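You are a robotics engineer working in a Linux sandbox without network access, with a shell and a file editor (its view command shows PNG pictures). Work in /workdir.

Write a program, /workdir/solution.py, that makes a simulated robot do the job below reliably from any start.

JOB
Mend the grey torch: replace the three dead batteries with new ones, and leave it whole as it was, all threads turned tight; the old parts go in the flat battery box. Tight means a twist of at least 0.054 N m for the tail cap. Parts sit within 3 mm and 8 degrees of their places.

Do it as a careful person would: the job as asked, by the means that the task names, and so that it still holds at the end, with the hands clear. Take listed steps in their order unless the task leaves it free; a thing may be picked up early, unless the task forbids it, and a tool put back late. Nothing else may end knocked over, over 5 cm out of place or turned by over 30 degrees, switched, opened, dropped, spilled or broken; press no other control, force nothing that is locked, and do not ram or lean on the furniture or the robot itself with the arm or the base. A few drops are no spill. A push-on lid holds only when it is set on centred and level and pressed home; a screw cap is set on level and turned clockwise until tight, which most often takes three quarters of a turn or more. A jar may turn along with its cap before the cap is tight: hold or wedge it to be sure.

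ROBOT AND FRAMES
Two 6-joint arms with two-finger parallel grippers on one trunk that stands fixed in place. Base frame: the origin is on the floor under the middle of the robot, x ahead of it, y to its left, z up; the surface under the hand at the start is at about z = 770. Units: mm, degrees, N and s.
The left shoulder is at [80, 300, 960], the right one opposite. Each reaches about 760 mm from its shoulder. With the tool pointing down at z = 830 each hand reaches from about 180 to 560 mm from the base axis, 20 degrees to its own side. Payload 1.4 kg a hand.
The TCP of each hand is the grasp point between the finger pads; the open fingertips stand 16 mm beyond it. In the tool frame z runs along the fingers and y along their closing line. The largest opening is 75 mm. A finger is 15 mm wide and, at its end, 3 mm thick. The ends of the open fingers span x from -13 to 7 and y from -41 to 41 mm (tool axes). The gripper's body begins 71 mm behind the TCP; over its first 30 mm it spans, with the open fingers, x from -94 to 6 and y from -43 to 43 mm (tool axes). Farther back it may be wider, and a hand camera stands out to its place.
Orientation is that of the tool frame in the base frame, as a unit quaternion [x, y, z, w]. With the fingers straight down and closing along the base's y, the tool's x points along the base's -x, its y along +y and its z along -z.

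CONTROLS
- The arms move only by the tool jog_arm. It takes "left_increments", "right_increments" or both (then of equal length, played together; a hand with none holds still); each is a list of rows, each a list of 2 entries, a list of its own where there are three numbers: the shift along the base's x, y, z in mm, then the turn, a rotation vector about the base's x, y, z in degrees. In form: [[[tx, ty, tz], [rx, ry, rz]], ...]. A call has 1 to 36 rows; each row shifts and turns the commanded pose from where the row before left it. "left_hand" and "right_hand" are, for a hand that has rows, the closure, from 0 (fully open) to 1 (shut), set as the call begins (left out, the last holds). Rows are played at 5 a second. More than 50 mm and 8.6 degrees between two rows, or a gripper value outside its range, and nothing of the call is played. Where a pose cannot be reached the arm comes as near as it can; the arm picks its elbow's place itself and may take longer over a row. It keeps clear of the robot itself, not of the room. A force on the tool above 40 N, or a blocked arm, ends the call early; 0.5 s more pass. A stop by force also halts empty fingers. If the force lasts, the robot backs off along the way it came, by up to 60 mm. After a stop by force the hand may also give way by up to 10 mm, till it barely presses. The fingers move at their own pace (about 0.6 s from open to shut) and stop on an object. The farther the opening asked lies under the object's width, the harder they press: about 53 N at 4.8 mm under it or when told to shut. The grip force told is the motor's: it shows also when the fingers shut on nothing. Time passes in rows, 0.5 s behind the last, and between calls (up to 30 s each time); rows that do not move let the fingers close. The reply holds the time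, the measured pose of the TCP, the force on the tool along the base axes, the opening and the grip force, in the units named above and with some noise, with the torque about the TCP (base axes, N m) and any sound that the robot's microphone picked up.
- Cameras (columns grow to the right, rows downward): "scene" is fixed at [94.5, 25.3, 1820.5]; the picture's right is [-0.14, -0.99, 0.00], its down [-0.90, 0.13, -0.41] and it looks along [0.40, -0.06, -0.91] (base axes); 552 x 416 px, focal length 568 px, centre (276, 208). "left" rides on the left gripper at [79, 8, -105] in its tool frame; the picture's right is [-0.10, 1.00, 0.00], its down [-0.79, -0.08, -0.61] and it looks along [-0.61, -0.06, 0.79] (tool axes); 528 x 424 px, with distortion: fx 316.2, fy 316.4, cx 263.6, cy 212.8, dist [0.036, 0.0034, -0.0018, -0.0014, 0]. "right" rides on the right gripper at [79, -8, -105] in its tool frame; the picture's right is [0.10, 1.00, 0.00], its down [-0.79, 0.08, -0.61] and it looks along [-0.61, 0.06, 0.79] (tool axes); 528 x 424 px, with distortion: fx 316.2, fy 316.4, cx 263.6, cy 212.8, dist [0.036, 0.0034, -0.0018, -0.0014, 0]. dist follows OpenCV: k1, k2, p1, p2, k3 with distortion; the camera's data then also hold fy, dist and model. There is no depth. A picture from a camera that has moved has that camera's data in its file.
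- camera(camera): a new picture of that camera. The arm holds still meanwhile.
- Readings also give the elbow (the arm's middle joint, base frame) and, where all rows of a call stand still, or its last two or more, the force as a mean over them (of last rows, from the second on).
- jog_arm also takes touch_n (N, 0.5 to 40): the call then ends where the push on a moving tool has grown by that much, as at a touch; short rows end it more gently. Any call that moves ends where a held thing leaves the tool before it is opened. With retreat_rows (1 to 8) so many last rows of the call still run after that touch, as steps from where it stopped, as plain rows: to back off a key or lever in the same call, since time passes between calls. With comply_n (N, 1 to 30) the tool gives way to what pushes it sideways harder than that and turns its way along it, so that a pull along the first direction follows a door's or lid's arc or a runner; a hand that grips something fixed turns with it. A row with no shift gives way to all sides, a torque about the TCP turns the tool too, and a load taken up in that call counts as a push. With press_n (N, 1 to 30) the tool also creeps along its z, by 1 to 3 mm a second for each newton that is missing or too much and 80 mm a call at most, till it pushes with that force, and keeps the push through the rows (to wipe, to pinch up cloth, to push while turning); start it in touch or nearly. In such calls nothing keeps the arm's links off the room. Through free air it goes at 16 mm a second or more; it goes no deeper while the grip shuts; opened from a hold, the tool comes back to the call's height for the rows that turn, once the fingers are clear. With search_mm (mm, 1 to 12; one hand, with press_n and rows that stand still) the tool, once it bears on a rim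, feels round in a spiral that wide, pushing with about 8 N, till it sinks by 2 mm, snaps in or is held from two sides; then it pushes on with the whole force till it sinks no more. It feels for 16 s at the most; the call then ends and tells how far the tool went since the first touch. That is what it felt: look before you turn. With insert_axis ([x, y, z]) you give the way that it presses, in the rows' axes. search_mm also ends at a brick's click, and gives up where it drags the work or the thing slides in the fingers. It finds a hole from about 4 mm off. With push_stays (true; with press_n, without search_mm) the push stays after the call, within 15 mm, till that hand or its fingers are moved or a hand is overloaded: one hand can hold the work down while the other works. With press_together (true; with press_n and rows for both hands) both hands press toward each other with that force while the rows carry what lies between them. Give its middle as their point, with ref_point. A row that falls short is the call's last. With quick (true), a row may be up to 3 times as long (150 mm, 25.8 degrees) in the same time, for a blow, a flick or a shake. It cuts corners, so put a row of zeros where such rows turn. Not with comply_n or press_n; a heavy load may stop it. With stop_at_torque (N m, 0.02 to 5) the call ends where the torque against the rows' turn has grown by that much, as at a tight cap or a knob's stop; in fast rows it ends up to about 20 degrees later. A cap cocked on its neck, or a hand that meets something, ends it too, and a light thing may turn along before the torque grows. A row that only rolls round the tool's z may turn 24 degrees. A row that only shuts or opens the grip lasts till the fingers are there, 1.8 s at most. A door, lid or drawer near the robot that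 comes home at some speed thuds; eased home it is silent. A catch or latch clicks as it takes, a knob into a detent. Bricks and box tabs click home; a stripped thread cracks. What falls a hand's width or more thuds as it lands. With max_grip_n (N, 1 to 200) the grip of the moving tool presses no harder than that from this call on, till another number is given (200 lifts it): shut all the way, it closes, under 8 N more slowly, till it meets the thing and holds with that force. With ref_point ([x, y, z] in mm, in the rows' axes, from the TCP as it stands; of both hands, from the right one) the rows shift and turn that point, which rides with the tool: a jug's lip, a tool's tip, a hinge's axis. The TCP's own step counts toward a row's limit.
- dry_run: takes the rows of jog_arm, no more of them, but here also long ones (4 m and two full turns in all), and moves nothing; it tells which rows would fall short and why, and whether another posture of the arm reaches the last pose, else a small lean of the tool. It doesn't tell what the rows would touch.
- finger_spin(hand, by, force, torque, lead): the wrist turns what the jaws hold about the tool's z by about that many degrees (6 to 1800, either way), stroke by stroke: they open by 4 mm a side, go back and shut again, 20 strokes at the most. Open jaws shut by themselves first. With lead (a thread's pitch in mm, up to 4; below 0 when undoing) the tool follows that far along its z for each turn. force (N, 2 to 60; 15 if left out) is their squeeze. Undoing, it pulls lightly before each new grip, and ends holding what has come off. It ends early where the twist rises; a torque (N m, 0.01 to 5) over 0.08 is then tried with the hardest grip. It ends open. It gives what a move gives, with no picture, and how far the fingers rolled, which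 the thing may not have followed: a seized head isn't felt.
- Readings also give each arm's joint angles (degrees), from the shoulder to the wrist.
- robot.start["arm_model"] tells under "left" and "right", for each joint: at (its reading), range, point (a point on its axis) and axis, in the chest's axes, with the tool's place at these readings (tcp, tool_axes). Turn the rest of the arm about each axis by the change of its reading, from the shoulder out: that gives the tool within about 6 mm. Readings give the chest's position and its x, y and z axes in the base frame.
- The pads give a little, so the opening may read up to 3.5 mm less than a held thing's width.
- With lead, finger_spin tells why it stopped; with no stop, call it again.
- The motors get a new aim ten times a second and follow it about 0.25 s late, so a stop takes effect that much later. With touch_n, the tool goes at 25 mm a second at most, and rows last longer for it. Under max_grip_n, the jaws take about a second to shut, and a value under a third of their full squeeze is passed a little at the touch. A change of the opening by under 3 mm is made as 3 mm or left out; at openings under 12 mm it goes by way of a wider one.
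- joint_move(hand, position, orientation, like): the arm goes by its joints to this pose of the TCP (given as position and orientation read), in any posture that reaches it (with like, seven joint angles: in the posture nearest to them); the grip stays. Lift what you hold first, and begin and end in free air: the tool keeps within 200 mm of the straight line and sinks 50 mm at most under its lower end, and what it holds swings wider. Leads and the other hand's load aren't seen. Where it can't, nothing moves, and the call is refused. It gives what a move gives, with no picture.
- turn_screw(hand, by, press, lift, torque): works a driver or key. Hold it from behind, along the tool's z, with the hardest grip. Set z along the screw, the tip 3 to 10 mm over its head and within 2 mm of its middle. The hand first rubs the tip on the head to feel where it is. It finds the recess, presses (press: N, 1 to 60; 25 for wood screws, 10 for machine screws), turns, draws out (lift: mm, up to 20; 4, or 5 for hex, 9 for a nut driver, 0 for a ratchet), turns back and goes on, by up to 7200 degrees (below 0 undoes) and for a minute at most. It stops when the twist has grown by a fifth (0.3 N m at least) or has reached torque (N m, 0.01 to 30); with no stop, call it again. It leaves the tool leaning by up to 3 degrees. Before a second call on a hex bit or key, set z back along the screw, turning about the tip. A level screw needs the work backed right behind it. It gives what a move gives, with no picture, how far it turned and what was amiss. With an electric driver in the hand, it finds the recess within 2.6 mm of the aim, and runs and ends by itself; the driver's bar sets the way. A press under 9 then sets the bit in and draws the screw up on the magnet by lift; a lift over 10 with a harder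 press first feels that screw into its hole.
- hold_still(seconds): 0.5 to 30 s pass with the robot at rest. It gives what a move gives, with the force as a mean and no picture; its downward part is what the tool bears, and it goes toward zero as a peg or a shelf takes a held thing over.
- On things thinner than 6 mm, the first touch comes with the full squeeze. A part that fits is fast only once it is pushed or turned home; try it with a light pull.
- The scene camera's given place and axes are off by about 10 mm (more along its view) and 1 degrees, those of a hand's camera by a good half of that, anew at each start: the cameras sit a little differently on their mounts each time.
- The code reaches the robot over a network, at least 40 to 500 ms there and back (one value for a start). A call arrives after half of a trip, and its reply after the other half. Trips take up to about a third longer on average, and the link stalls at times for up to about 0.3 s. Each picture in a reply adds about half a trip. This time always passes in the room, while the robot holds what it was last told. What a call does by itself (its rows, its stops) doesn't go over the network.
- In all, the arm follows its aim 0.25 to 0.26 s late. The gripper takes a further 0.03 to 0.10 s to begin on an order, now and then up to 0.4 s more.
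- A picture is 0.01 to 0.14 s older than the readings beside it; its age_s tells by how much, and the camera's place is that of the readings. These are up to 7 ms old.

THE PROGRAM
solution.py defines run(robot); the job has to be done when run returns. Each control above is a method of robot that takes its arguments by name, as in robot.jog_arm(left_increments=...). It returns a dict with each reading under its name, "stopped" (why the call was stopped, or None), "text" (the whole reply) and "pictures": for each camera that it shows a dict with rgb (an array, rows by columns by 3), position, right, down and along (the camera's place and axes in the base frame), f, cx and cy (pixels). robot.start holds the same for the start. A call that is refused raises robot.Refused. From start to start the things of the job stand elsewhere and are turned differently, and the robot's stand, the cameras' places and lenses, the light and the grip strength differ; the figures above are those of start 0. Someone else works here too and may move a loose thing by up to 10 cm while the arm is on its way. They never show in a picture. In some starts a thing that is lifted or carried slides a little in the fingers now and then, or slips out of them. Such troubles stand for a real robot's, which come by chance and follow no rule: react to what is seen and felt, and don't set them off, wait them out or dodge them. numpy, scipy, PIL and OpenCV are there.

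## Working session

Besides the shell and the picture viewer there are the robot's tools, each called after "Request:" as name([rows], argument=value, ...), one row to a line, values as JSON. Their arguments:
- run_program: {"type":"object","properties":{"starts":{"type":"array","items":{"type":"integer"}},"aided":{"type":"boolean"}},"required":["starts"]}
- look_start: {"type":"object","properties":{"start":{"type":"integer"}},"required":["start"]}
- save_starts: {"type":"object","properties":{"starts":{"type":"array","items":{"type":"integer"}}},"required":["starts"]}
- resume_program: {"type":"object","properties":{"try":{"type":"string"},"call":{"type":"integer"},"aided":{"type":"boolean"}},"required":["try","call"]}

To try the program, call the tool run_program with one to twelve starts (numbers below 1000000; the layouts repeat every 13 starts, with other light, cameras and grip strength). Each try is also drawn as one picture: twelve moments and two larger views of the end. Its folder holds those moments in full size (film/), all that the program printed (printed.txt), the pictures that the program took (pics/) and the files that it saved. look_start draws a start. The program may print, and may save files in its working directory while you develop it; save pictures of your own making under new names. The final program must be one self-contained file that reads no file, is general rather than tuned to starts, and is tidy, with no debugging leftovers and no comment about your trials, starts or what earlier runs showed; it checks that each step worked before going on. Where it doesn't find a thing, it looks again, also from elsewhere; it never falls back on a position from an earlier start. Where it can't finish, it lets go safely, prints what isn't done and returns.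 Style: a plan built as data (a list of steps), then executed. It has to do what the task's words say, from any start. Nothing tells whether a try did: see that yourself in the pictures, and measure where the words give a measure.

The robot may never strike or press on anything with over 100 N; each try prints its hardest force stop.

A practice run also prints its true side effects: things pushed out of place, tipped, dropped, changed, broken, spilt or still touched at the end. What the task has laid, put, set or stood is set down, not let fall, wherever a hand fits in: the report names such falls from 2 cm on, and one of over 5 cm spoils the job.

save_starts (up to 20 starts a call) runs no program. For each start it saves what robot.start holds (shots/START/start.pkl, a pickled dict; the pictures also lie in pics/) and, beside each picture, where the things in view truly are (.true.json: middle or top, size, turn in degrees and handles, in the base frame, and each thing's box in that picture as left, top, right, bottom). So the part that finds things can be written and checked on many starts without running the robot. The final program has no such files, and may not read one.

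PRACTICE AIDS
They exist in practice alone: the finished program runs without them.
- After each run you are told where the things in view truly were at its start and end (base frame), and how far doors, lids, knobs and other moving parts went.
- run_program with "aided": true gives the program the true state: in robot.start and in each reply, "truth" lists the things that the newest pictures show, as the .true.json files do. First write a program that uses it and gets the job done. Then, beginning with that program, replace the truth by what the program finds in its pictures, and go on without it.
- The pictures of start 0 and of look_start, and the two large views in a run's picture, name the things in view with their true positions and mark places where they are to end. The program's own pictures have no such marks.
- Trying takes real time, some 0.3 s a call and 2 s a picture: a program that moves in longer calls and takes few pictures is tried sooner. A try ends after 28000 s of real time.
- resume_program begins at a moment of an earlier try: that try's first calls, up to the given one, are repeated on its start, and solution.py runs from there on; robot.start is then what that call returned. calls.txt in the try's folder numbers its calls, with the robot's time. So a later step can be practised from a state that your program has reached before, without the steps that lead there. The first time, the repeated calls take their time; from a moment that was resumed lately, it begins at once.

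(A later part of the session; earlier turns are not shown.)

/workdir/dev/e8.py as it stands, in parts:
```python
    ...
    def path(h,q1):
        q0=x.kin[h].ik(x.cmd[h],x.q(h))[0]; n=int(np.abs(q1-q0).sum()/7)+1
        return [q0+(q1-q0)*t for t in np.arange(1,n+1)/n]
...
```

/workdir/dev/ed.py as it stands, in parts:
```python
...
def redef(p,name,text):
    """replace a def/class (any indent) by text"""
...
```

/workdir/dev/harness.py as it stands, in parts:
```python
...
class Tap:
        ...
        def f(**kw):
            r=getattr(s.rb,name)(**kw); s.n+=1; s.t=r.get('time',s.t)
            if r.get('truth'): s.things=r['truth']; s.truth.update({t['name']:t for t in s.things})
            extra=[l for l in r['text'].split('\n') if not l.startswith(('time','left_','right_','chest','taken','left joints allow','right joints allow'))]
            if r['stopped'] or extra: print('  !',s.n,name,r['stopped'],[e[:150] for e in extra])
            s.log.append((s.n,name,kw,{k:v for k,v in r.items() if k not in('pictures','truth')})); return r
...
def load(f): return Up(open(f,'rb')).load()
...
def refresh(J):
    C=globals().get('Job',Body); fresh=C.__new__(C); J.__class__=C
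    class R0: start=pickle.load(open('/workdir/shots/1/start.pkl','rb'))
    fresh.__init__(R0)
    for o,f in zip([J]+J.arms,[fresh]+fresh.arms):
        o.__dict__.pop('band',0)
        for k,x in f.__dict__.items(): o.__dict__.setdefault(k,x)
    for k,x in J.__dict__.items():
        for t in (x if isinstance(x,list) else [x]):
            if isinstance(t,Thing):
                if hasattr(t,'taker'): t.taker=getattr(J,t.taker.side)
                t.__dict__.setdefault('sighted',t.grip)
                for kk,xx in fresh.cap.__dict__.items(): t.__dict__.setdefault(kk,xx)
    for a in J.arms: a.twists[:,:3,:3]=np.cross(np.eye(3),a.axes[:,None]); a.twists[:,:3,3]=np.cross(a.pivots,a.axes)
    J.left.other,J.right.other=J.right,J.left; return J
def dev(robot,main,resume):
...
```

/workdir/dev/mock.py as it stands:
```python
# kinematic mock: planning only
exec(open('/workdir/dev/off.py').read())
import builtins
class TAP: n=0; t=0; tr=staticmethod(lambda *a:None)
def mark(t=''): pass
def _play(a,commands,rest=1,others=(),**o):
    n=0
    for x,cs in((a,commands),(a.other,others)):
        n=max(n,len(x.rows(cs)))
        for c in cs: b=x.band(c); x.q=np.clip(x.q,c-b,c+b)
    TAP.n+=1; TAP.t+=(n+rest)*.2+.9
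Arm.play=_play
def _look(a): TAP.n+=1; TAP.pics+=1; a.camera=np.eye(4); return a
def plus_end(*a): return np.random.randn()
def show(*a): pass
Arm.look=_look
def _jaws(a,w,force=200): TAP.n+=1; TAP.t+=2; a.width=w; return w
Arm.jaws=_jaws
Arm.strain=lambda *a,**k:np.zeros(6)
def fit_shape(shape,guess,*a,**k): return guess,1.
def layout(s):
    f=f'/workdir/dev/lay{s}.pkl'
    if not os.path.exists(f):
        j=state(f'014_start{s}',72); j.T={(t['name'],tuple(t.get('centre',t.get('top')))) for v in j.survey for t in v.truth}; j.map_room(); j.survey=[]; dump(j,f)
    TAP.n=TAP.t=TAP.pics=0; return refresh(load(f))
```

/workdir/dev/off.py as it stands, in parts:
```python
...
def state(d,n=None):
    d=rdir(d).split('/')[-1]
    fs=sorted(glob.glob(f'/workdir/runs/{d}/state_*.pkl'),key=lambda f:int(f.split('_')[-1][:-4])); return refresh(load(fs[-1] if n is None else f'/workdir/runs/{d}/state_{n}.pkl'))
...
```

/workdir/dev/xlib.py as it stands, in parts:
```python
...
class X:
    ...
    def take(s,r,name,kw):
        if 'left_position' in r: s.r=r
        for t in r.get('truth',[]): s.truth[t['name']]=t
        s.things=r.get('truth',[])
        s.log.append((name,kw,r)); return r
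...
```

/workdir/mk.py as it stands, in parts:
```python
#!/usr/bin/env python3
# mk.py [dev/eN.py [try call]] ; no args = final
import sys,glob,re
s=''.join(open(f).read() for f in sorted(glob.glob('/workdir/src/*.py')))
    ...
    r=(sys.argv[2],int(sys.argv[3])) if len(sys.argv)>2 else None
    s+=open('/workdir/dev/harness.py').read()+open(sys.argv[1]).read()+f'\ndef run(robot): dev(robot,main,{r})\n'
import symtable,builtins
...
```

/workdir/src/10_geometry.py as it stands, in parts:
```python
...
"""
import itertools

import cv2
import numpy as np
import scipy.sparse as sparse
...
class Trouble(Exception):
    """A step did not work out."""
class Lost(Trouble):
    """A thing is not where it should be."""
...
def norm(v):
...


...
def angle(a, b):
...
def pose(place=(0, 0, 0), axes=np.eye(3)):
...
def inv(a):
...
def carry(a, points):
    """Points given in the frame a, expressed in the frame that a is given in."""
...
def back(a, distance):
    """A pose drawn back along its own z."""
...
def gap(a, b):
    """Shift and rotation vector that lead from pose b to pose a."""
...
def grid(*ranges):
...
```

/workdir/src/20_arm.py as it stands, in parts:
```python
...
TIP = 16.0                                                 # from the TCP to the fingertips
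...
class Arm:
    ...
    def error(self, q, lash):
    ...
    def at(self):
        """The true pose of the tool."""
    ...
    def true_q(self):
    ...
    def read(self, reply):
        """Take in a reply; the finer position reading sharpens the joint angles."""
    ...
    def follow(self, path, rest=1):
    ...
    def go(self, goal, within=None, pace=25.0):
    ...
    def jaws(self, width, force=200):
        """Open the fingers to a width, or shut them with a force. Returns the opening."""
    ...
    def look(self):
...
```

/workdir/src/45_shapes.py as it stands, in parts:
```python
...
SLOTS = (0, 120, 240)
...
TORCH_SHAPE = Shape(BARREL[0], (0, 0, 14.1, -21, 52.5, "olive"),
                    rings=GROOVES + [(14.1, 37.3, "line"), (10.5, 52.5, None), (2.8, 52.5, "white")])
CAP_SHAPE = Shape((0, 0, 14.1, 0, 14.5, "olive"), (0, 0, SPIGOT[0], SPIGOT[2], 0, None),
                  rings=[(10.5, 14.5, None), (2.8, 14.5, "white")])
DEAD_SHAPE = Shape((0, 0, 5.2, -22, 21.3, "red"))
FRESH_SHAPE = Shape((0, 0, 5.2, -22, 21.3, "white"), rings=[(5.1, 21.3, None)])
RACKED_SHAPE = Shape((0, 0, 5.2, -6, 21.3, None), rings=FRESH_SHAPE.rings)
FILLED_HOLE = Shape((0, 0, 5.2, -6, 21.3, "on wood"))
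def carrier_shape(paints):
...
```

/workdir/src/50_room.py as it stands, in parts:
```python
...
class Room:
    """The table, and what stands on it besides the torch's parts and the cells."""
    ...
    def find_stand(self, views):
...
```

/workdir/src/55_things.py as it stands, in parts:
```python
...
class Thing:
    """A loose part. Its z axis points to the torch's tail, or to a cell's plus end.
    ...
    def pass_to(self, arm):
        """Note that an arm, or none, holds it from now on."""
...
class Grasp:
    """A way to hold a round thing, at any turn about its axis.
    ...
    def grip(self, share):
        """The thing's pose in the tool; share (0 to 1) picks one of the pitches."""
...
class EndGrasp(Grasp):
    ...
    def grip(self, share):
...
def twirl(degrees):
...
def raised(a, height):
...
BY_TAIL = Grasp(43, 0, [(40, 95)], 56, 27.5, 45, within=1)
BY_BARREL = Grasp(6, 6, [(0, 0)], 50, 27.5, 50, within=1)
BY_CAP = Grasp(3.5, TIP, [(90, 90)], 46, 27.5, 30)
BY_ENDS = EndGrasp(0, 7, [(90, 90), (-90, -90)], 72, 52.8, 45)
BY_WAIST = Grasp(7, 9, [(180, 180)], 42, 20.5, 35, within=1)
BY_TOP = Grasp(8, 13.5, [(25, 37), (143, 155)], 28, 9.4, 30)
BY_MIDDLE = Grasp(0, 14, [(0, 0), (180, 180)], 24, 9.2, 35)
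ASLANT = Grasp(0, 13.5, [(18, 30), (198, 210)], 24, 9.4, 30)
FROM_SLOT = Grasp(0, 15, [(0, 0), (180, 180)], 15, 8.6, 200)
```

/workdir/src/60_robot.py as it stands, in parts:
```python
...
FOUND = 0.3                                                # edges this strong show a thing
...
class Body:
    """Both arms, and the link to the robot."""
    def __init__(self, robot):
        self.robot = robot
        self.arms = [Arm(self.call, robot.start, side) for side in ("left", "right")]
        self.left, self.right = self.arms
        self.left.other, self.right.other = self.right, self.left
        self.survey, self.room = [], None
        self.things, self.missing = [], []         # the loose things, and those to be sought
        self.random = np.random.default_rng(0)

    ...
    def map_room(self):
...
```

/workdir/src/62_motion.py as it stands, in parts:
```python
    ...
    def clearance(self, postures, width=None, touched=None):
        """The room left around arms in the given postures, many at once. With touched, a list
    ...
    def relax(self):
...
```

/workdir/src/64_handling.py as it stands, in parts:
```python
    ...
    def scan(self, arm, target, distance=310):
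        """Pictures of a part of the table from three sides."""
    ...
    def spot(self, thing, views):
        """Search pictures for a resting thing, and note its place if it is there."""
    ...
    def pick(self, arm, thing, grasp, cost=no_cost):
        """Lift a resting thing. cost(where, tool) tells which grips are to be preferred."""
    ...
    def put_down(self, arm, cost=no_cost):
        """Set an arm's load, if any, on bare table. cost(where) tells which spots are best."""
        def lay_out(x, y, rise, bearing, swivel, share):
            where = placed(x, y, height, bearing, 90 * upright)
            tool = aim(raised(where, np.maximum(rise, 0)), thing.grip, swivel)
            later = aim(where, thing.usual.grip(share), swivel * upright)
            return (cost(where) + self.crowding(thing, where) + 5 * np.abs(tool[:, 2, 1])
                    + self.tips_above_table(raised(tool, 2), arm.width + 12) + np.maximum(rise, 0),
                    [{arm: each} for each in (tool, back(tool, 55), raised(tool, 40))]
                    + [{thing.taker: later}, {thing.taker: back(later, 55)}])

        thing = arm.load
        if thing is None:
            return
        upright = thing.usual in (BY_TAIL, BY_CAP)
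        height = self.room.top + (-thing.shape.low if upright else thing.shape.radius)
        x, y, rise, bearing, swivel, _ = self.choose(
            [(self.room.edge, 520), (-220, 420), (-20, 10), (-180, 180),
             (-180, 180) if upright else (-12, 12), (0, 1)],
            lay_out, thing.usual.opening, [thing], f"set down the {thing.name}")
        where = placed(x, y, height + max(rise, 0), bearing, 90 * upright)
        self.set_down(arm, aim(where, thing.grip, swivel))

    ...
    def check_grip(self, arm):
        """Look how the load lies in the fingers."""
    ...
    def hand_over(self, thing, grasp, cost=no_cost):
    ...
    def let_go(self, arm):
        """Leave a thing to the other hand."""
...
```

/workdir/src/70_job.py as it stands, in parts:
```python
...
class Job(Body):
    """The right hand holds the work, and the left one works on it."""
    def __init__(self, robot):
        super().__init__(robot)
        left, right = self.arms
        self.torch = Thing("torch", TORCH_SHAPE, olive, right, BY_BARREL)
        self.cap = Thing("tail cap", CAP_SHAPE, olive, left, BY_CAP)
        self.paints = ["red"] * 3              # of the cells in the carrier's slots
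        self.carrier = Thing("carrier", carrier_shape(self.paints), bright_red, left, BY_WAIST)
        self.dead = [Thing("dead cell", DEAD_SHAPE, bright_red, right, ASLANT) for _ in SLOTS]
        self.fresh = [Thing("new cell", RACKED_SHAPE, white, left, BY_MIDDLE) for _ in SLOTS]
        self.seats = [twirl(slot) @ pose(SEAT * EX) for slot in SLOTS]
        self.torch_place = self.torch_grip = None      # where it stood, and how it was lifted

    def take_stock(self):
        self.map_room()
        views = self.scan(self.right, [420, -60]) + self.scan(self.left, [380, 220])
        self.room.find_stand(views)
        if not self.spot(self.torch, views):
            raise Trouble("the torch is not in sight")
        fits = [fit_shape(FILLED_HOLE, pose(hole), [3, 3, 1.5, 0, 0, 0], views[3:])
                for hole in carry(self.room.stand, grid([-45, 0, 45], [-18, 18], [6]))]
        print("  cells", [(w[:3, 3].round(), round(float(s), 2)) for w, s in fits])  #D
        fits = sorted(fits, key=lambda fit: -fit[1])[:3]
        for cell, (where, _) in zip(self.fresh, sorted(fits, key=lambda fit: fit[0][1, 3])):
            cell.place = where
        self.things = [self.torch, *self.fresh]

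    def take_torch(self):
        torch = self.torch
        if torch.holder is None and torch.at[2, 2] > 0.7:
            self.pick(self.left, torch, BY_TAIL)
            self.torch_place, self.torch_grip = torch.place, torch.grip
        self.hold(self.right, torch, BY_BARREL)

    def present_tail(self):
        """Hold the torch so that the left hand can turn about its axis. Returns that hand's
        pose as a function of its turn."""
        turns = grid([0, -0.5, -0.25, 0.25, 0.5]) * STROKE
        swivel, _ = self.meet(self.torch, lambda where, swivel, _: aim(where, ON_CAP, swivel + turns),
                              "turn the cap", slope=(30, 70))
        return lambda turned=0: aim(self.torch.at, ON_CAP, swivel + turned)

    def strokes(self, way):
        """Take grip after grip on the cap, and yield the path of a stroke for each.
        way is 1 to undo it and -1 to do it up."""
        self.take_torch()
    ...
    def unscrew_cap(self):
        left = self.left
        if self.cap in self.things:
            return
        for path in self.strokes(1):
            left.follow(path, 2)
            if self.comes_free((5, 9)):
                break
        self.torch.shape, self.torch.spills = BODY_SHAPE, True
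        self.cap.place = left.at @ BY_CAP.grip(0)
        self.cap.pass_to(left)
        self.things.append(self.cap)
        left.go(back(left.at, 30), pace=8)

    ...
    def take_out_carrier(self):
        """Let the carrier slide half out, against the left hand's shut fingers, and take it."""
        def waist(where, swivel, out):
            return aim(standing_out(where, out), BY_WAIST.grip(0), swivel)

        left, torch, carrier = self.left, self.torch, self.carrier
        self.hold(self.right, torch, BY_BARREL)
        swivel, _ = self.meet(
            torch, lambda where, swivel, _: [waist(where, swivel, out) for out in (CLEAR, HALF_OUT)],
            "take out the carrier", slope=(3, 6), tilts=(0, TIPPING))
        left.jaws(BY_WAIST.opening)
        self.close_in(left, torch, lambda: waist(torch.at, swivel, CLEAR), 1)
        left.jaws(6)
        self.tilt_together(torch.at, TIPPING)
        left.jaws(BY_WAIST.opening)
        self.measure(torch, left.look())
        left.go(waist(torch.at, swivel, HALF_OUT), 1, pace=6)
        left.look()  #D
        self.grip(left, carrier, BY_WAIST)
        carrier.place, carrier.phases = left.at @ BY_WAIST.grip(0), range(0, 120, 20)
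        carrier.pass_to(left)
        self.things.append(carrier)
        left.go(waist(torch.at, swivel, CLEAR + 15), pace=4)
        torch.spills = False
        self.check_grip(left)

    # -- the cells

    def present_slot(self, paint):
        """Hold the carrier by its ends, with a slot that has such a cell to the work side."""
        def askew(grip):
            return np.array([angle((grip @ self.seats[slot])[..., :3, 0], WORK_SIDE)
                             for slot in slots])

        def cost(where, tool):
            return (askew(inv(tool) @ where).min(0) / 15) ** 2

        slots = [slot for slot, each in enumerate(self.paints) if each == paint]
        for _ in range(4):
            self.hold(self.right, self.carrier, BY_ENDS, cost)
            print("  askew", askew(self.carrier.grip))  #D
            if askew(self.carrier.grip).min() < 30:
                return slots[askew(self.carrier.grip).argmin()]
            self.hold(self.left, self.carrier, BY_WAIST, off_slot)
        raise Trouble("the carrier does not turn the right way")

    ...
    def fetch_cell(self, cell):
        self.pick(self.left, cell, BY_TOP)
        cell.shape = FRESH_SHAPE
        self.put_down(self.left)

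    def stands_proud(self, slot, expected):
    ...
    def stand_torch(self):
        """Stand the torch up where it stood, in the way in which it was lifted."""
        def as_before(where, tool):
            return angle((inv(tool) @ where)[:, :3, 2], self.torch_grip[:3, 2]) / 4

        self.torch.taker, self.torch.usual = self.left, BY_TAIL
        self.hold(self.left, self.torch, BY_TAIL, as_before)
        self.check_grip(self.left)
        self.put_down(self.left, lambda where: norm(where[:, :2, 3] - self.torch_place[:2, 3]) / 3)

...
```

```bash
cd /workdir && python3 - <<'E'
import sys; sys.path.insert(0,'/workdir/dev'); from ed import *
redef('70','take_stock','''    def take_stock(self):
        self.map_room()
        views = self.scan(self.right, [420, -60]) + self.scan(self.left, [380, 220])
        self.spot_cells(views[3:])
        if not self.spot(self.torch, views):
            self.find(self.torch)
        self.things, self.torch_place = [self.torch, *self.fresh], self.torch.at

    def spot_cells(self, views):
        """Note which holes of the stand hold the new cells that have not been taken yet."""
        if not self.room.find_stand(views):
            raise Trouble("the stand with the new cells is not in sight")
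        fits = [fit_shape(FILLED_HOLE, pose(hole), [3, 3, 1.5, 0, 0, 0], views)
                for hole in carry(self.room.stand, grid([-45, 0, 45], [-18, 18], [6]))]
        print("  cells", [(w[:3, 3].round(), round(float(s), 2)) for w, s in fits])  #D
        racked = [cell for cell in self.fresh if cell.shape is RACKED_SHAPE]
        fits = sorted(fits, key=lambda fit: -fit[1])[:len(racked)]
        places = sorted((where for where, strength in fits if strength > FOUND), key=lambda a: a[1, 3])
        for cell in racked[::-1]:
            if places:
                cell.place = places.pop()
            elif cell.holder is None and cell.grasp is not None:
                cell.shape = FRESH_SHAPE
            else:
                raise Trouble("a new cell is not in the stand")

    def find(self, thing):
        if thing.shape is RACKED_SHAPE:
            self.spot_cells(self.scan(self.left, self.room.stand[:3, 3]))
        if thing.shape is not RACKED_SHAPE:
            super().find(thing)
''')
redef('70','take_torch','''    def take_torch(self):
        torch = self.torch
        if torch.holder is None and torch.at[2, 2] > 0.7:
            self.pick(self.left, torch, BY_TAIL)
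            self.torch_place, self.torch_grip = torch.place, torch.grip
        self.hold(self.right, torch, BY_BARREL)
''')
sub('70','''        self.torch_place = self.torch_grip = None      # where it stood, and how it was lifted
''','''        self.torch_place = None                # where it stood,
        self.torch_grip = BY_TAIL.grip(0.5)    # and how it was lifted
''','''        left, torch, carrier = self.left, self.torch, self.carrier
        self.hold(self.right, torch, BY_BARREL)
''','''        left, torch, carrier = self.left, self.torch, self.carrier
        self.put_down(left)
        self.hold(self.right, torch, BY_BARREL)
''','''        if self.cap in self.things:
            return
''','','''        self.check_grip(left)
        self.put_down(left)

''','''        self.check_grip(left)

    def lay_aside(self):
        """Set the left hand's load down, away from the place of the torch."""
        self.put_down(self.left, lambda where: np.maximum(3 - self.from_torch_place(where) / 20, 0))

    def from_torch_place(self, where):
        return norm(where[:, :2, 3] - self.torch_place[:2, 3])

''','lambda where: norm(where[:, :2, 3] - self.torch_place[:2, 3]) / 3','lambda where: self.from_torch_place(where) / 3',
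'''        self.pick(self.left, cell, BY_TOP)
        cell.shape = FRESH_SHAPE
        self.put_down(self.left)
''','''        if cell.shape is RACKED_SHAPE:
            self.pick(self.left, cell, BY_TOP)
            cell.shape = FRESH_SHAPE
        self.put_down(self.left)
''')
redef('64','find','''    def find(self, thing):
        """Look for a resting thing where it was last, and then all over the table."""
        places = [] if thing.at is None else [thing.at[:2, 3]]
        for place in places + [(380, 200), (400, 20), (400, -160), (400, 370)]:
            arm = max(self.arms, key=lambda arm: arm.sign * place[1] + 200 * (arm.load is None))
            if self.spot(thing, self.scan(arm, place)):
                thing.phases = range(0, 360, 20) if thing.shape.fins else [0]
                return
        raise Lost(thing)
''')
redef('64','hold','''    def bring_near(self, thing, arm):
        """Lift a thing in whatever way it allows, and set it down where it is easy to take."""
        def cost(where, tool):
            return 6 * (inv(tool) @ where)[:, 2, 2] * (usual in UPRIGHT)

        shape, usual = thing.shape, thing.usual
        anyhow = Grasp((shape.low + shape.high) / 2, TIP - shape.radius / 2, [(-180, 180)],
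                       usual.opening, usual.width, usual.force)
        for helper in arm, arm.other:
            self.put_down(helper)
            with suppress(OutOfReach):
                self.pick(helper, thing, anyhow, cost)
                return self.put_down(helper)

    def hold(self, arm, thing, grasp, cost=no_cost):
        """See to it that an arm has a thing in a certain grasp."""
        if arm.load is thing and thing.grasp is grasp:
            return
        self.put_down(arm)
        if thing.holder is not None:
            return self.hand_over(thing, grasp, cost)
        try:
            self.pick(arm, thing, grasp, cost)
        except OutOfReach:
            self.bring_near(thing, arm)
            raise

    def recover(self, trouble):
        """Part the hands, and look for what has slipped from them or is not where it was."""
        if isinstance(trouble, Lost) and trouble.thing.holder is None:
            self.missing.add(trouble.thing)
        self.left.held_width = self.right.held_width = 0
        self.relax()
        for arm in self.arms:
            if arm.load is not None and arm.width < 4:
                self.missing.add(arm.load)
                arm.load.pass_to(None)
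        for arm in sorted(self.arms, key=lambda arm: arm.load is not None):
            if arm.load is None:
                arm.jaws(min(arm.width + 6, 75))
            if self.clearance({arm: arm.true_q[None], arm.other: arm.other.true_q}) < 12:
                lifting = arm.load is not None and arm.other.load is None
                with suppress(Trouble):
                    arm.go(raised(arm.at, 40) if lifting else back(arm.at, 45), pace=8)
        for arm in self.arms:
            if arm.load is not None and arm.width < arm.load.grasp.width - 5:
                self.put_down(arm)
            arm.held_width = arm.width
        for thing in list(self.missing):
            self.find(thing)
            self.missing.remove(thing)
''')
sub('64','upright = thing.usual in (BY_TAIL, BY_CAP)','upright = thing.usual in UPRIGHT and bool(thing.grip[2, 2] < -0.3)')
sub('55','''FROM_SLOT = Grasp(0, 15, [(0, 0), (180, 180)], 15, 8.6, 200)
''','''FROM_SLOT = Grasp(0, 15, [(0, 0), (180, 180)], 15, 8.6, 200)
UPRIGHT = (BY_TAIL, BY_CAP)                # the grasps for things that stand
''')
sub('60','self.things, self.missing = [], []         #','self.things, self.missing = [], set()      #')
sub('10','''import itertools
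''','''import itertools
from contextlib import suppress
from functools import partial
''')
sub('70','''        for _ in range(4):
            self.hold(self.right, self.carrier, BY_ENDS, cost)''','''        for _ in range(4):
            if self.carrier.holder is None:
                self.hold(self.left, self.carrier, BY_WAIST)
            self.hold(self.right, self.carrier, BY_ENDS, cost)''')
open('src/80_plan.py','w').write('''
# ---------------------------------------------------------------- the plan

def make_plan(job):
    """The steps: what each is called, what it does and, for those that must not be done
    twice, how to tell that it is done although it ended in trouble."""
    def loose(thing, wanted=True):
        return lambda: (thing in job.things) == wanted

    plan = [("calibrate the arms", job.calibrate, None),
            ("find the torch and the new cells", job.take_stock, None),
            ("take the torch", job.take_torch, None),
            ("unscrew the tail cap", job.unscrew_cap, loose(job.cap)),
            ("set the tail cap aside", job.park_cap, None),
            ("take out the carrier", job.take_out_carrier, loose(job.carrier))]
    for number, (dead, fresh) in enumerate(zip(job.dead, job.fresh), 1):
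        plan += [(f"pull out dead cell {number}", partial(job.pull_cell, dead), loose(dead)),
                 (f"lay dead cell {number} aside", job.lay_aside, None),
                 (f"fetch new cell {number}", partial(job.fetch_cell, fresh), None),
                 (f"put in new cell {number}", partial(job.seat_cell, fresh), loose(fresh, False))]
    plan += [("put the carrier back", job.insert_carrier, loose(job.carrier, False)),
             ("screw the tail cap tight", job.screw_cap, None),
             ("stand the torch up", job.stand_torch, None),
             ("find the flat battery box", job.find_box, None)]
    for number, (dead, end) in enumerate(zip(job.dead, (1, -1, 1)), 1):
        plan += [(f"box dead cell {number}", partial(job.box_cell, dead, end), loose(dead, False))]
    return plan + [("take the hands clear", job.clear_hands, None)]


def carry_out(job, name, action, is_done):
    """Try a step again and again, and sort things out in between. Tells whether it worked."""
    trouble = None
    for _ in range(6):
        try:
            if trouble is not None:
                job.recover(trouble)
            if is_done is None or not is_done():
                action()
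            mark(name)  #D
            return True
        except Trouble as error:
            trouble = error
            print(f"{name}: {trouble}")
            print("  TROUBLE", TAP.n, [f.name for f in traceback.extract_tb(error.__traceback__)])  #D
    return False


def run(robot):
    job = Job(robot)
    plan = make_plan(job)
    while plan and carry_out(job, *plan[0]):
        plan.pop(0)
    if plan:
        job.missing.clear()
        carry_out(job, "let go", job.clear_hands, None)
        print("Not done:", "; ".join(name for name, _, _ in plan))
    else:
        print("The torch is mended, and its dead cells are in the flat battery box.")
''')
E
./mk.py; cat > dev/t31.py <<'E'
exec(open('/workdir/dev/off.py').read())
for r in ['027_start3','028_start3']:
    j=state(r,84); V=[v for n,v in views(r).items() if n<=84]; j.fresh=[Thing("new cell", RACKED_SHAPE, white, j.left, BY_MIDDLE) for _ in SLOTS]; j.spot_cells(V[3:])
E
python3 dev/t31.py
cat > dev/t16.py <<'E'
exec(open('/workdir/dev/mock.py').read())
def _grip(s,a,t,g): a.jaws(g.width); t.grasp=g
Body.grip=_grip
Job.sunk=lambda *a:20
Job.stands_proud=lambda *a:np.zeros(2)
Job.measure_both=lambda s,*a:[a.look() for a in s.arms]
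TAP.rel=TAP.tr
def _free(s,f):
    for _ in f: s.relax()
    if f[0]==0: return False
    s.left.go(back(s.left.at,40)); return True
Job.comes_free=_free
def _tight(s):
    for p in s.strokes(-1): s.left.follow(p); s.let_go(s.left); return 500
Job.turn_tight=_tight
Room.find_box=lambda *a:True
_p=print
def print(*a,**k):
    if V_ or 'TROUBLE' in str(a[0]) or ':' in str(a[0]) or str(a[0]).startswith(('---','    ')): _p(*a,**k)
V_=os.environ.get('V')
for s in map(int,sys.argv[1:]):
    j=layout(s); t=time.time(); j.torch_place=j.torch.place=pose(np.array([p for n,p in j.T if n=='torch'][0])-[3,0,2.5]); j.things=[j.torch]+j.fresh; print('---',s,j.room.edge)
    j.room.box[:2,3]=np.array([p for n,p in j.T if n=='flat battery box'][0][:2])-[3,0]
    for c,p in zip(j.fresh,sorted([p for n,p in j.T if n=='new white battery'],key=lambda p:p[1])): c.place=pose(np.array(p)-[3,0,2.5]); c.shape=RACKED_SHAPE
    for st in make_plan(j)[2:]:
        if not carry_out(j,*st): _p('FAILED'); break
        if st[0]=='take out the carrier': j.carrier.sighted=j.carrier.grip=j.carrier.grip@twirl(s*60+30)
        print(st[0],round(TAP.t))
    _p(round(time.time()-t,1),round(TAP.t),TAP.n,TAP.pics,'torch off',gap(j.torch.at,j.torch_place)[:3].round())
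E
V=1 timeout 550 python3 dev/t16.py 3 2>&1 | grep -v measure | cut -c1-150 | tail -80
```

```text
stand [400.  308.  789.5] 0.637201684657818
  cells [(array([419., 262., 796.]), 0.01), (array([380., 265., 796.]), 0.49), (array([418., 306., 795.]), 0.01), (array([381., 309., 797.]), 0.62), (array([420., 353., 796.]), 0.02), (array([381., 354., 796.]), 0.6)]
stand [400.  308.  789.5] 0.6420206465088766
  cells [(array([418., 262., 796.]), 0.02), (array([381., 264., 796.]), 0.48), (array([420., 307., 796.]), 0.03), (array([381., 309., 797.]), 0.59), (array([419., 352., 796.]), 0.0), (array([381., 355., 796.]), 0.55)]
  choose pick up the new cell [83.87  0.5 ] 2.81
  choose make way [480.   -27.93 888.84 -15.9 ] 2.9
  choose set down the new cell [ 415.5   105.64   -6.4  -179.98    0.02    0.24] 0.37
fetch new cell 1 274
  askew [0.52]
  choose pick up the new cell [1.14 0.15] 0.57
  choose put in a cell [ 320.32   32.59  905.66 -145.23  -10.38  -80.48   44.4     0.8 ] 2.07
  choose make way [416.37 121.08 850.   -10.69] 1.02
put in new cell 1 335
  askew [120.52 119.48]
  choose hand over the carrier [404.56  48.   914.05  11.63  14.4   60.24 -52.2    0.55] 2.41
  choose hand over the carrier [396.85 136.81 874.97  23.3   34.48 -63.31  62.37   0.46] 1.84
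  askew [  0.11 119.89]
  choose pull a cell [378.66 122.71 878.08  28.19   3.21  75.31 -25.71   0.59] 1.43
pull out dead cell 2 425
  choose set down the dead cell [352.01 105.78  -8.66   1.54  -0.07   0.82] 0.31
  choose make way [468.99 -12.53 884.31 -16.42] 2.94
lay dead cell 2 aside 446
  choose pick up the new cell [55.53  0.5 ] 3.34
  choose set down the new cell [311.99 336.5   -5.92 129.34   0.03   0.36] 1.62
fetch new cell 2 480
  askew [0.11]
  choose pick up the new cell [-0.18  0.1 ] 0.79
  choose put in a cell [326.25  58.81 951.97  38.5   24.97  81.17 -90.89   0.89] 2.28
put in new cell 2 535
  askew [119.89]
  choose hand over the carrier [422.7  135.19 885.63  25.57  50.63  69.45 -55.84   0.  ] 1.97
  choose hand over the carrier [ 376.91   32.06  900.37 -160.92   14.22   71.12  -45.51    0.43] 2.36
  askew [1.8]
  choose pull a cell [322.56  32.89 883.12  25.77 -14.18  74.39 139.61   0.5 ] 1.9
pull out dead cell 3 638
  choose set down the dead cell [427.73 153.31  -6.73  42.83   0.24   0.73] 1.04
  choose make way [303.43   8.76 888.51  -0.29] 2.17
lay dead cell 3 aside 657
  choose pick up the new cell [-55.62   0.5 ] 2.76
  choose set down the new cell [ 314.76  327.48   -4.36 -129.81   -0.06    0.49] 1.61
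fetch new cell 3 701
  askew [1.8]
  choose pick up the new cell [-0.35  0.25] 0.53
  choose put in a cell [320.15  34.07 887.55  35.26  20.01  75.39 -74.08   0.24] 1.89
put in new cell 3 757
  choose hand over the carrier [351.82  67.65 903.31  28.34  23.75  74.06 -49.13   0.78] 1.99
  choose pick up the torch [-2.95  0.81] 0.63
  choose make way [331.69 153.9  850.1   -0.93] 1.45
  choose put in the carrier [412.54  99.81 867.01  99.53  56.41  14.95 -76.37   0.41] 1.57
put the carrier back 828
  choose pick up the tail cap [-59.66   0.21] 0.78
  choose turn the cap [378.62  94.98 850.   110.04  50.19   9.58  53.8    0.01] 2.64
  cap 463 0 5 [ 9.  -0.1  0.  -0.  16.   0. ]
  cap 465 0 11 [ 9.  -0.1  0.  -0.  16.   0. ]
  cap 467 3 5 [11.   0.7  0.2  0.1 16.  -0.1]
  cap 469 5 5 [12.8 -0.2 -0.1 -0.1 16.   0. ]
  cap 471 6 5 [14.9  0.8  0.2  0.1 16.  -0. ]
  cap 473 3 6 [14.9  0.5  0.2 -0.  10.   0. ]
  cap 475 3 6 [14.9  0.3  0.2 -0.1  5.   0. ]
  cap 477 2 6 [14.9  0.2  0.2 -0.   0.  -0. ]
  cap 479 0 6 [14.9  0.2  0.2 -0.   0.  -0. ]
  choose turn the cap [354.51  64.01 861.81  94.22  49.35  25.52  61.13   0.27] 2.64
screw the tail cap tight 940
  choose hand over the torch [349.46  57.91 863.46 105.47  48.9   10.07  92.48   0.68] 1.4
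  choose set down the torch [ 313.01  227.91  -19.8    25.71 -180.      0.87] 0.73
stand the torch up 981
  choose look [  0.16  -0.37  93.64 314.89] 0.4
  choose look [  0.38   0.13 125.59 310.16] 0.21
  choose look [ -0.1    0.39  74.43 310.  ] 0.2
find the flat battery box 993
  choose pick up the dead cell [-4.18  0.  ] 2.79
  choose reach into the box [ 0.36 -0.   -6.  ] 0.23
  box 549 [0. 0. 0. 0. 0. 0.] 1.0
box dead cell 1 1028
  choose pick up the dead cell [-0.31  0.5 ] 0.97
  choose reach into the box [-0.46 -0.01 -6.03] 0.21
  box 567 [0. 0. 0. 0. 0. 0.] 1.0
box dead cell 2 1059
  choose pick up the dead cell [-0.01  0.8 ] 1.16
  choose reach into the box [-0.24 -0.    6.32] 0.18
  box 585 [0. 0. 0. 0. 0. 0.] 1.0
box dead cell 3 1091
take the hands clear 1100
27.2 1100 595 168 torch off [-1.  0.  3.]
```

```bash
cd /workdir && python3 - <<'E'
import sys; sys.path.insert(0,'/workdir/dev'); from ed import *
sub('64','''        if isinstance(trouble, Lost) and trouble.thing.holder is None:
''','''        if self.room is None:
            return
        if isinstance(trouble, Lost) and trouble.thing.holder is None:
''')
E
export OMP_NUM_THREADS=1 OPENBLAS_NUM_THREADS=1; (timeout 560 python3 dev/t16.py 0 1 2 4 5 > /tmp/m1 2>&1 &  timeout 560 python3 dev/t16.py 6 7 9 10 11 > /tmp/m2 2>&1; wait); cat /tmp/m1 /tmp/m2 | cut -c1-220 | head -90
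```

```text
--- 0 324.0
25.8 1118 595 168 torch off [-0. -0.  3.]
--- 1 228.0
Traceback (most recent call last):
  File "/workdir/dev/t16.py", line 26, in <module>
    if not carry_out(j,*st): _p('FAILED'); break
           ~~~~~~~~~^^^^^^^
  File "<string>", line 2160, in carry_out
  File "<string>", line 1823, in take_out_carrier
  File "<string>", line 1553, in check_grip
  File "<string>", line 1424, in measure
  File "<string>", line 1424, in <genexpr>
  File "<string>", line 1415, in fit_held
AttributeError: 'Shape' object has no attribute 'play'
--- 6 228.0
Traceback (most recent call last):
  File "/workdir/dev/t16.py", line 26, in <module>
    if not carry_out(j,*st): _p('FAILED'); break
           ~~~~~~~~~^^^^^^^
  File "<string>", line 2160, in carry_out
  File "<string>", line 1823, in take_out_carrier
  File "<string>", line 1553, in check_grip
  File "<string>", line 1424, in measure
  File "<string>", line 1424, in <genexpr>
  File "<string>", line 1415, in fit_held
AttributeError: 'Shape' object has no attribute 'play'
```

```bash
cd /workdir && python3 - <<'E'
import sys; sys.path.insert(0,'/workdir/dev'); from ed import *
sub('/workdir/dev/harness.py','''    J.left.other,J.right.other=J.right,J.left; return J''','''    J.carrier.shape=carrier_shape(J.paints)
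    J.left.other,J.right.other=J.right,J.left; return J''')
E
export OMP_NUM_THREADS=1 OPENBLAS_NUM_THREADS=1; (timeout 560 python3 dev/t16.py 1 2 4 5 > /tmp/m1 2>&1 &  timeout 560 python3 dev/t16.py 6 7 9 10 11 > /tmp/m2 2>&1; wait); cat /tmp/m1 /tmp/m2 | cut -c1-220 | head -90
```

```text
--- 1 228.0
24.8 1078 589 168 torch off [-0. -0.  3.]
--- 2 176.0
    cost [0.77] [-1.2  0.5]
      [('right', array([ 61.,  49.,  78.,  50., 108.,  76.]), np.float64(35.0))] room [-2.6]
      [('right', array([ 63.,  45.,  73.,  59., 108.,  78.]), np.float64(28.0))] room [-15.7]
      [('right', array([ 61.,  46.,  74.,  56., 108.,  76.]), np.float64(31.0))] room [-0.5]
box dead cell 1: there is no room or reach to pick up the dead cell
  TROUBLE 550 ['carry_out', 'box_cell', 'hold', 'pick', 'choose']
    cost [0.76] [-0.5  0. ]
      [('right', array([ 53.,  66.,  45.,  57., 104.,  52.]), np.float64(20.0))] room [-13.7]
      [('right', array([ 55.,  60.,  45.,  64., 104.,  53.]), np.float64(20.0))] room [0.3]
      [('right', array([ 53.,  65.,  39.,  65., 104.,  52.]), np.float64(14.0))] room [5.3]
box dead cell 2: there is no room or reach to pick up the dead cell
  TROUBLE 589 ['carry_out', 'box_cell', 'hold', 'pick', 'choose']
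    cost [0.78] [0.4 0.5]
      [('right', array([ 47.,  47.,  83.,  37., 103.,  45.]), np.float64(50.0))] room [-15.5]
      [('right', array([ 49.,  40.,  83.,  45., 103.,  47.]), np.float64(43.0))] room [-0.2]
      [('right', array([ 47.,  43.,  79.,  44., 103.,  45.]), np.float64(43.0))] room [3.8]
box dead cell 3: there is no room or reach to pick up the dead cell
  TROUBLE 629 ['carry_out', 'box_cell', 'hold', 'pick', 'choose']
29.2 1222 655 183 torch off [-0. -1.  3.]
--- 4 228.0
Traceback (most recent call last):
  File "/workdir/dev/t16.py", line 26, in <module>
    if not carry_out(j,*st): _p('FAILED'); break
           ~~~~~~~~~^^^^^^^
  File "<string>", line 2160, in carry_out
  File "<string>", line 1737, in take_torch
  File "<string>", line 1496, in pick
  File "<string>", line 1458, in close_in
  File "<string>", line 1424, in measure
  File "<string>", line 1424, in <genexpr>
  File "<string>", line 1372, in fit_resting
AttributeError: 'Shape' object has no attribute 'play'
--- 6 228.0
26.6 1116 594 168 torch off [0. 0. 3.]
--- 7 176.0
    cost [0.76] [-0.4  0.5]
      [('right', array([ 63.,  58.,  62.,  62., 108.,  93.]), np.float64(20.0))] room [6.7]
      [('right', array([ 65.,  56.,  54.,  72., 108.,  95.]), np.float64(14.0))] room [-6.4]
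      [('right', array([ 63.,  55.,  57.,  69., 108.,  93.]), np.float64(17.0))] room [7.4]
box dead cell 3: there is no room or reach to pick up the dead cell
  TROUBLE 590 ['carry_out', 'box_cell', 'hold', 'pick', 'choose']
29.7 1166 615 173 torch off [0. 1. 3.]
--- 9 176.0
25.4 1114 590 168 torch off [0. 0. 3.]
--- 10 284.0
pull out dead cell 1: the right hand finds no free way
  TROUBLE 84 ['carry_out', 'pull_cell', 'present_slot', 'hold', 'hand_over', 'close_in', 'travel']
28.9 1112 599 169 torch off [-1.  0.  3.]
--- 11 176.0
Traceback (most recent call last):
  File "/workdir/dev/t16.py", line 26, in <module>
    if not carry_out(j,*st): _p('FAILED'); break
           ~~~~~~~~~^^^^^^^
  File "<string>", line 2160, in carry_out
  File "<string>", line 1737, in take_torch
  File "<string>", line 1496, in pick
  File "<string>", line 1458, in close_in
  File "<string>", line 1424, in measure
  File "<string>", line 1424, in <genexpr>
  File "<string>", line 1372, in fit_resting
AttributeError: 'Shape' object has no attribute 'play'
```

```bash
cd /workdir && python3 - <<'E'
import sys; sys.path.insert(0,'/workdir/dev'); from ed import *
redef('70','lay_aside',''); redef('70','from_torch_place','')
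redef('70','stand_torch','''    def take_tail(self):
        """Have the left hand hold the torch in the way in which it lifted it."""
        def as_before(where, tool):
            return angle((inv(tool) @ where)[:, :3, 2], self.torch_grip[:3, 2]) / 4

        self.torch.taker, self.torch.usual = self.left, BY_TAIL
        self.hold(self.left, self.torch, BY_TAIL, as_before)
        self.check_grip(self.left)

    def stand_torch(self):
        self.take_tail()
        self.put_down(self.left, lambda where: norm(where[:, :2, 3] - self.torch_place[:2, 3]) / 3)
''')
sub('80','''job.lay_aside, None''','''partial(job.put_down, job.left), None''','''             ("stand the torch up", job.stand_torch, None),
''','''             ("free the right hand", job.take_tail, None),
''','''plan + [("take the hands''','''plan + [("stand the torch up in its place", job.stand_torch, None),
                   ("take the hands''')
sub('/workdir/dev/t16.py',"j=layout(s); t=time.time();","j=layout(s); j.torch.shape=TORCH_SHAPE; j.cap.shape=CAP_SHAPE; [setattr(d,'shape',DEAD_SHAPE) for d in j.dead]; t=time.time();")
E
rm dev/lay4.pkl dev/lay11.pkl dev/lay5.pkl
export OMP_NUM_THREADS=1 OPENBLAS_NUM_THREADS=1; (timeout 560 python3 dev/t16.py 2 4 5 > /tmp/m1 2>&1 &  timeout 560 python3 dev/t16.py 7 10 11 0 > /tmp/m2 2>&1; wait); cat /tmp/m1 /tmp/m2 | cut -c1-220 | head -60
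```

```text
--- 2 176.0
25.5 1112 592 169 torch off [-0.  0.  3.]
--- 4 228.0
Traceback (most recent call last):
  File "/workdir/dev/t16.py", line 23, in <module>
    j.room.box[:2,3]=np.array([p for n,p in j.T if n=='flat battery box'][0][:2])-[3,0]
    ~~~~~~~~~~^^^^^^
TypeError: 'NoneType' object does not support item assignment
--- 7 176.0
28.8 1110 593 169 torch off [-1. -0.  3.]
--- 10 284.0
pull out dead cell 1: the right hand finds no free way
  TROUBLE 84 ['carry_out', 'pull_cell', 'present_slot', 'hold', 'hand_over', 'close_in', 'travel']
30.6 1104 600 170 torch off [-1. -0.  3.]
--- 11 176.0
Traceback (most recent call last):
  File "/workdir/dev/t16.py", line 23, in <module>
    j.room.box[:2,3]=np.array([p for n,p in j.T if n=='flat battery box'][0][:2])-[3,0]
    ~~~~~~~~~~^^^^^^
TypeError: 'NoneType' object does not support item assignment
```

```bash
cd /workdir && rm dev/lay4.pkl dev/lay11.pkl; export OMP_NUM_THREADS=1 OPENBLAS_NUM_THREADS=1; python3 -c "
exec(open('/workdir/dev/mock.py').read())
for s in (4,5,11): layout(s)" >/dev/null; (timeout 560 python3 dev/t16.py 4 5 > /tmp/m1 2>&1 &  timeout 560 python3 dev/t16.py 11 0 > /tmp/m2 2>&1; wait); cat /tmp/m1 /tmp/m2 | cut -c1-220 | head -30; df -h /workdir | tail -1; du -sh runs; free -g | head -2; for d in runs/013* runs/014_* runs/015*; do echo $d $(stat -c '%y' $d/calls.txt | cut -c12-19) $(ls -tr --time-style=+%T -l $d | sed -n 2p | awk '{print $6,$7}') $(tail -1 $d/calls.txt | cut -c1-40); done; ls -la runs/043_start3
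```

```text
--- 4 228.0
pull out dead cell 1: the right hand finds no free way
  TROUBLE 84 ['carry_out', 'pull_cell', 'present_slot', 'hold', 'hand_over', 'close_in', 'travel']
31.7 1132 598 170 torch off [-0.  1.  3.]
--- 5 280.0
take out the carrier: the left hand finds no free way
  TROUBLE 50 ['carry_out', 'take_out_carrier', 'close_in', 'travel']
take out the carrier: the left hand finds no free way
  TROUBLE 55 ['carry_out', 'take_out_carrier', 'close_in', 'travel']
take out the carrier: the left hand finds no free way
  TROUBLE 60 ['carry_out', 'take_out_carrier', 'close_in', 'travel']
take out the carrier: the left hand finds no free way
  TROUBLE 65 ['carry_out', 'take_out_carrier', 'close_in', 'travel']
take out the carrier: the left hand finds no free way
  TROUBLE 70 ['carry_out', 'take_out_carrier', 'close_in', 'travel']
41.1 1134 619 174 torch off [-1.  0.  3.]
--- 11 176.0
30.8 1103 594 169 torch off [-0.  0.  3.]
--- 0 324.0
27.8 1108 596 169 torch off [ 0. -0.  3.]
/dev/vda        252G  3.4G   78G   5% /
2.0G	runs
               total        used        free      shared  buff/cache   available
Mem:               3           0           3           0           0           3
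runs/013_start1 00:00:00 00:00:00 film.png 14 13.5 s camera
runs/013_start11 00:00:00 00:00:00 film.png 14 19.0 s camera
runs/013_start3 00:00:00 00:00:00 film.png 14 17.3 s camera
runs/013_start8 00:00:00 00:00:00 film.png 14 12.8 s camera
runs/014_start0 00:00:00 00:00:00 film.png 130 239.9 s jog_arm
runs/014_start1 00:00:00 00:00:00 film.png 131 238.4 s jog_arm
runs/014_start10 00:00:00 00:00:00 film.png 128 246.4 s jog_arm
runs/014_start11 00:00:00 00:00:00 film.png 129 264.6 s jog_arm
runs/014_start2 00:00:00 00:00:00 film.png 128 234.9 s jog_arm
runs/014_start3 00:00:00 00:00:00 film.png 124 245.3 s jog_arm
runs/014_start4 00:00:00 00:00:00 film.png 130 228.1 s jog_arm
runs/014_start5 00:00:00 00:00:00 film.png 129 247.7 s jog_arm
runs/014_start6 00:00:00 00:00:00 film.png 130 226.1 s jog_arm
runs/014_start7 00:00:00 00:00:00 film.png 132 246.3 s jog_arm
runs/014_start8 00:00:00 00:00:00 film.png 108 187.2 s jog_arm
runs/014_start9 00:00:00 00:00:00 film.png 134 221.1 s jog_arm
runs/015_start1 00:00:00 00:00:00 film.png 232 415.0 s jog_arm
total 5648
drwxr-xr-x  4 agent agent    4096 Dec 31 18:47 .
drwxr-xr-x 60 agent agent    4096 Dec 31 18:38 ..
-rw-r--r--  1 agent agent    8212 Jan  1  1970 calls.txt
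drwxr-xr-x  2 agent agent    4096 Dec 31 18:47 film
-rw-r--r--  1 agent agent 1176711 Jan  1  1970 film.png
-rw-r--r--  1 agent agent   40429 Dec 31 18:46 log.pkl
-rw-r--r--  1 agent agent    1640 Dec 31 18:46 log.txt
drwxr-xr-x  2 agent agent    4096 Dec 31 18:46 pics
-rw-r--r--  1 agent agent       0 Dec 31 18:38 printed.txt
-rw-r--r--  1 agent agent   97509 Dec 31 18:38 solution.py
-rw-r--r--  1 agent agent  206904 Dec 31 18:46 state_424.pkl
-rw-r--r--  1 agent agent 4220343 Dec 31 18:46 views.pkl
```

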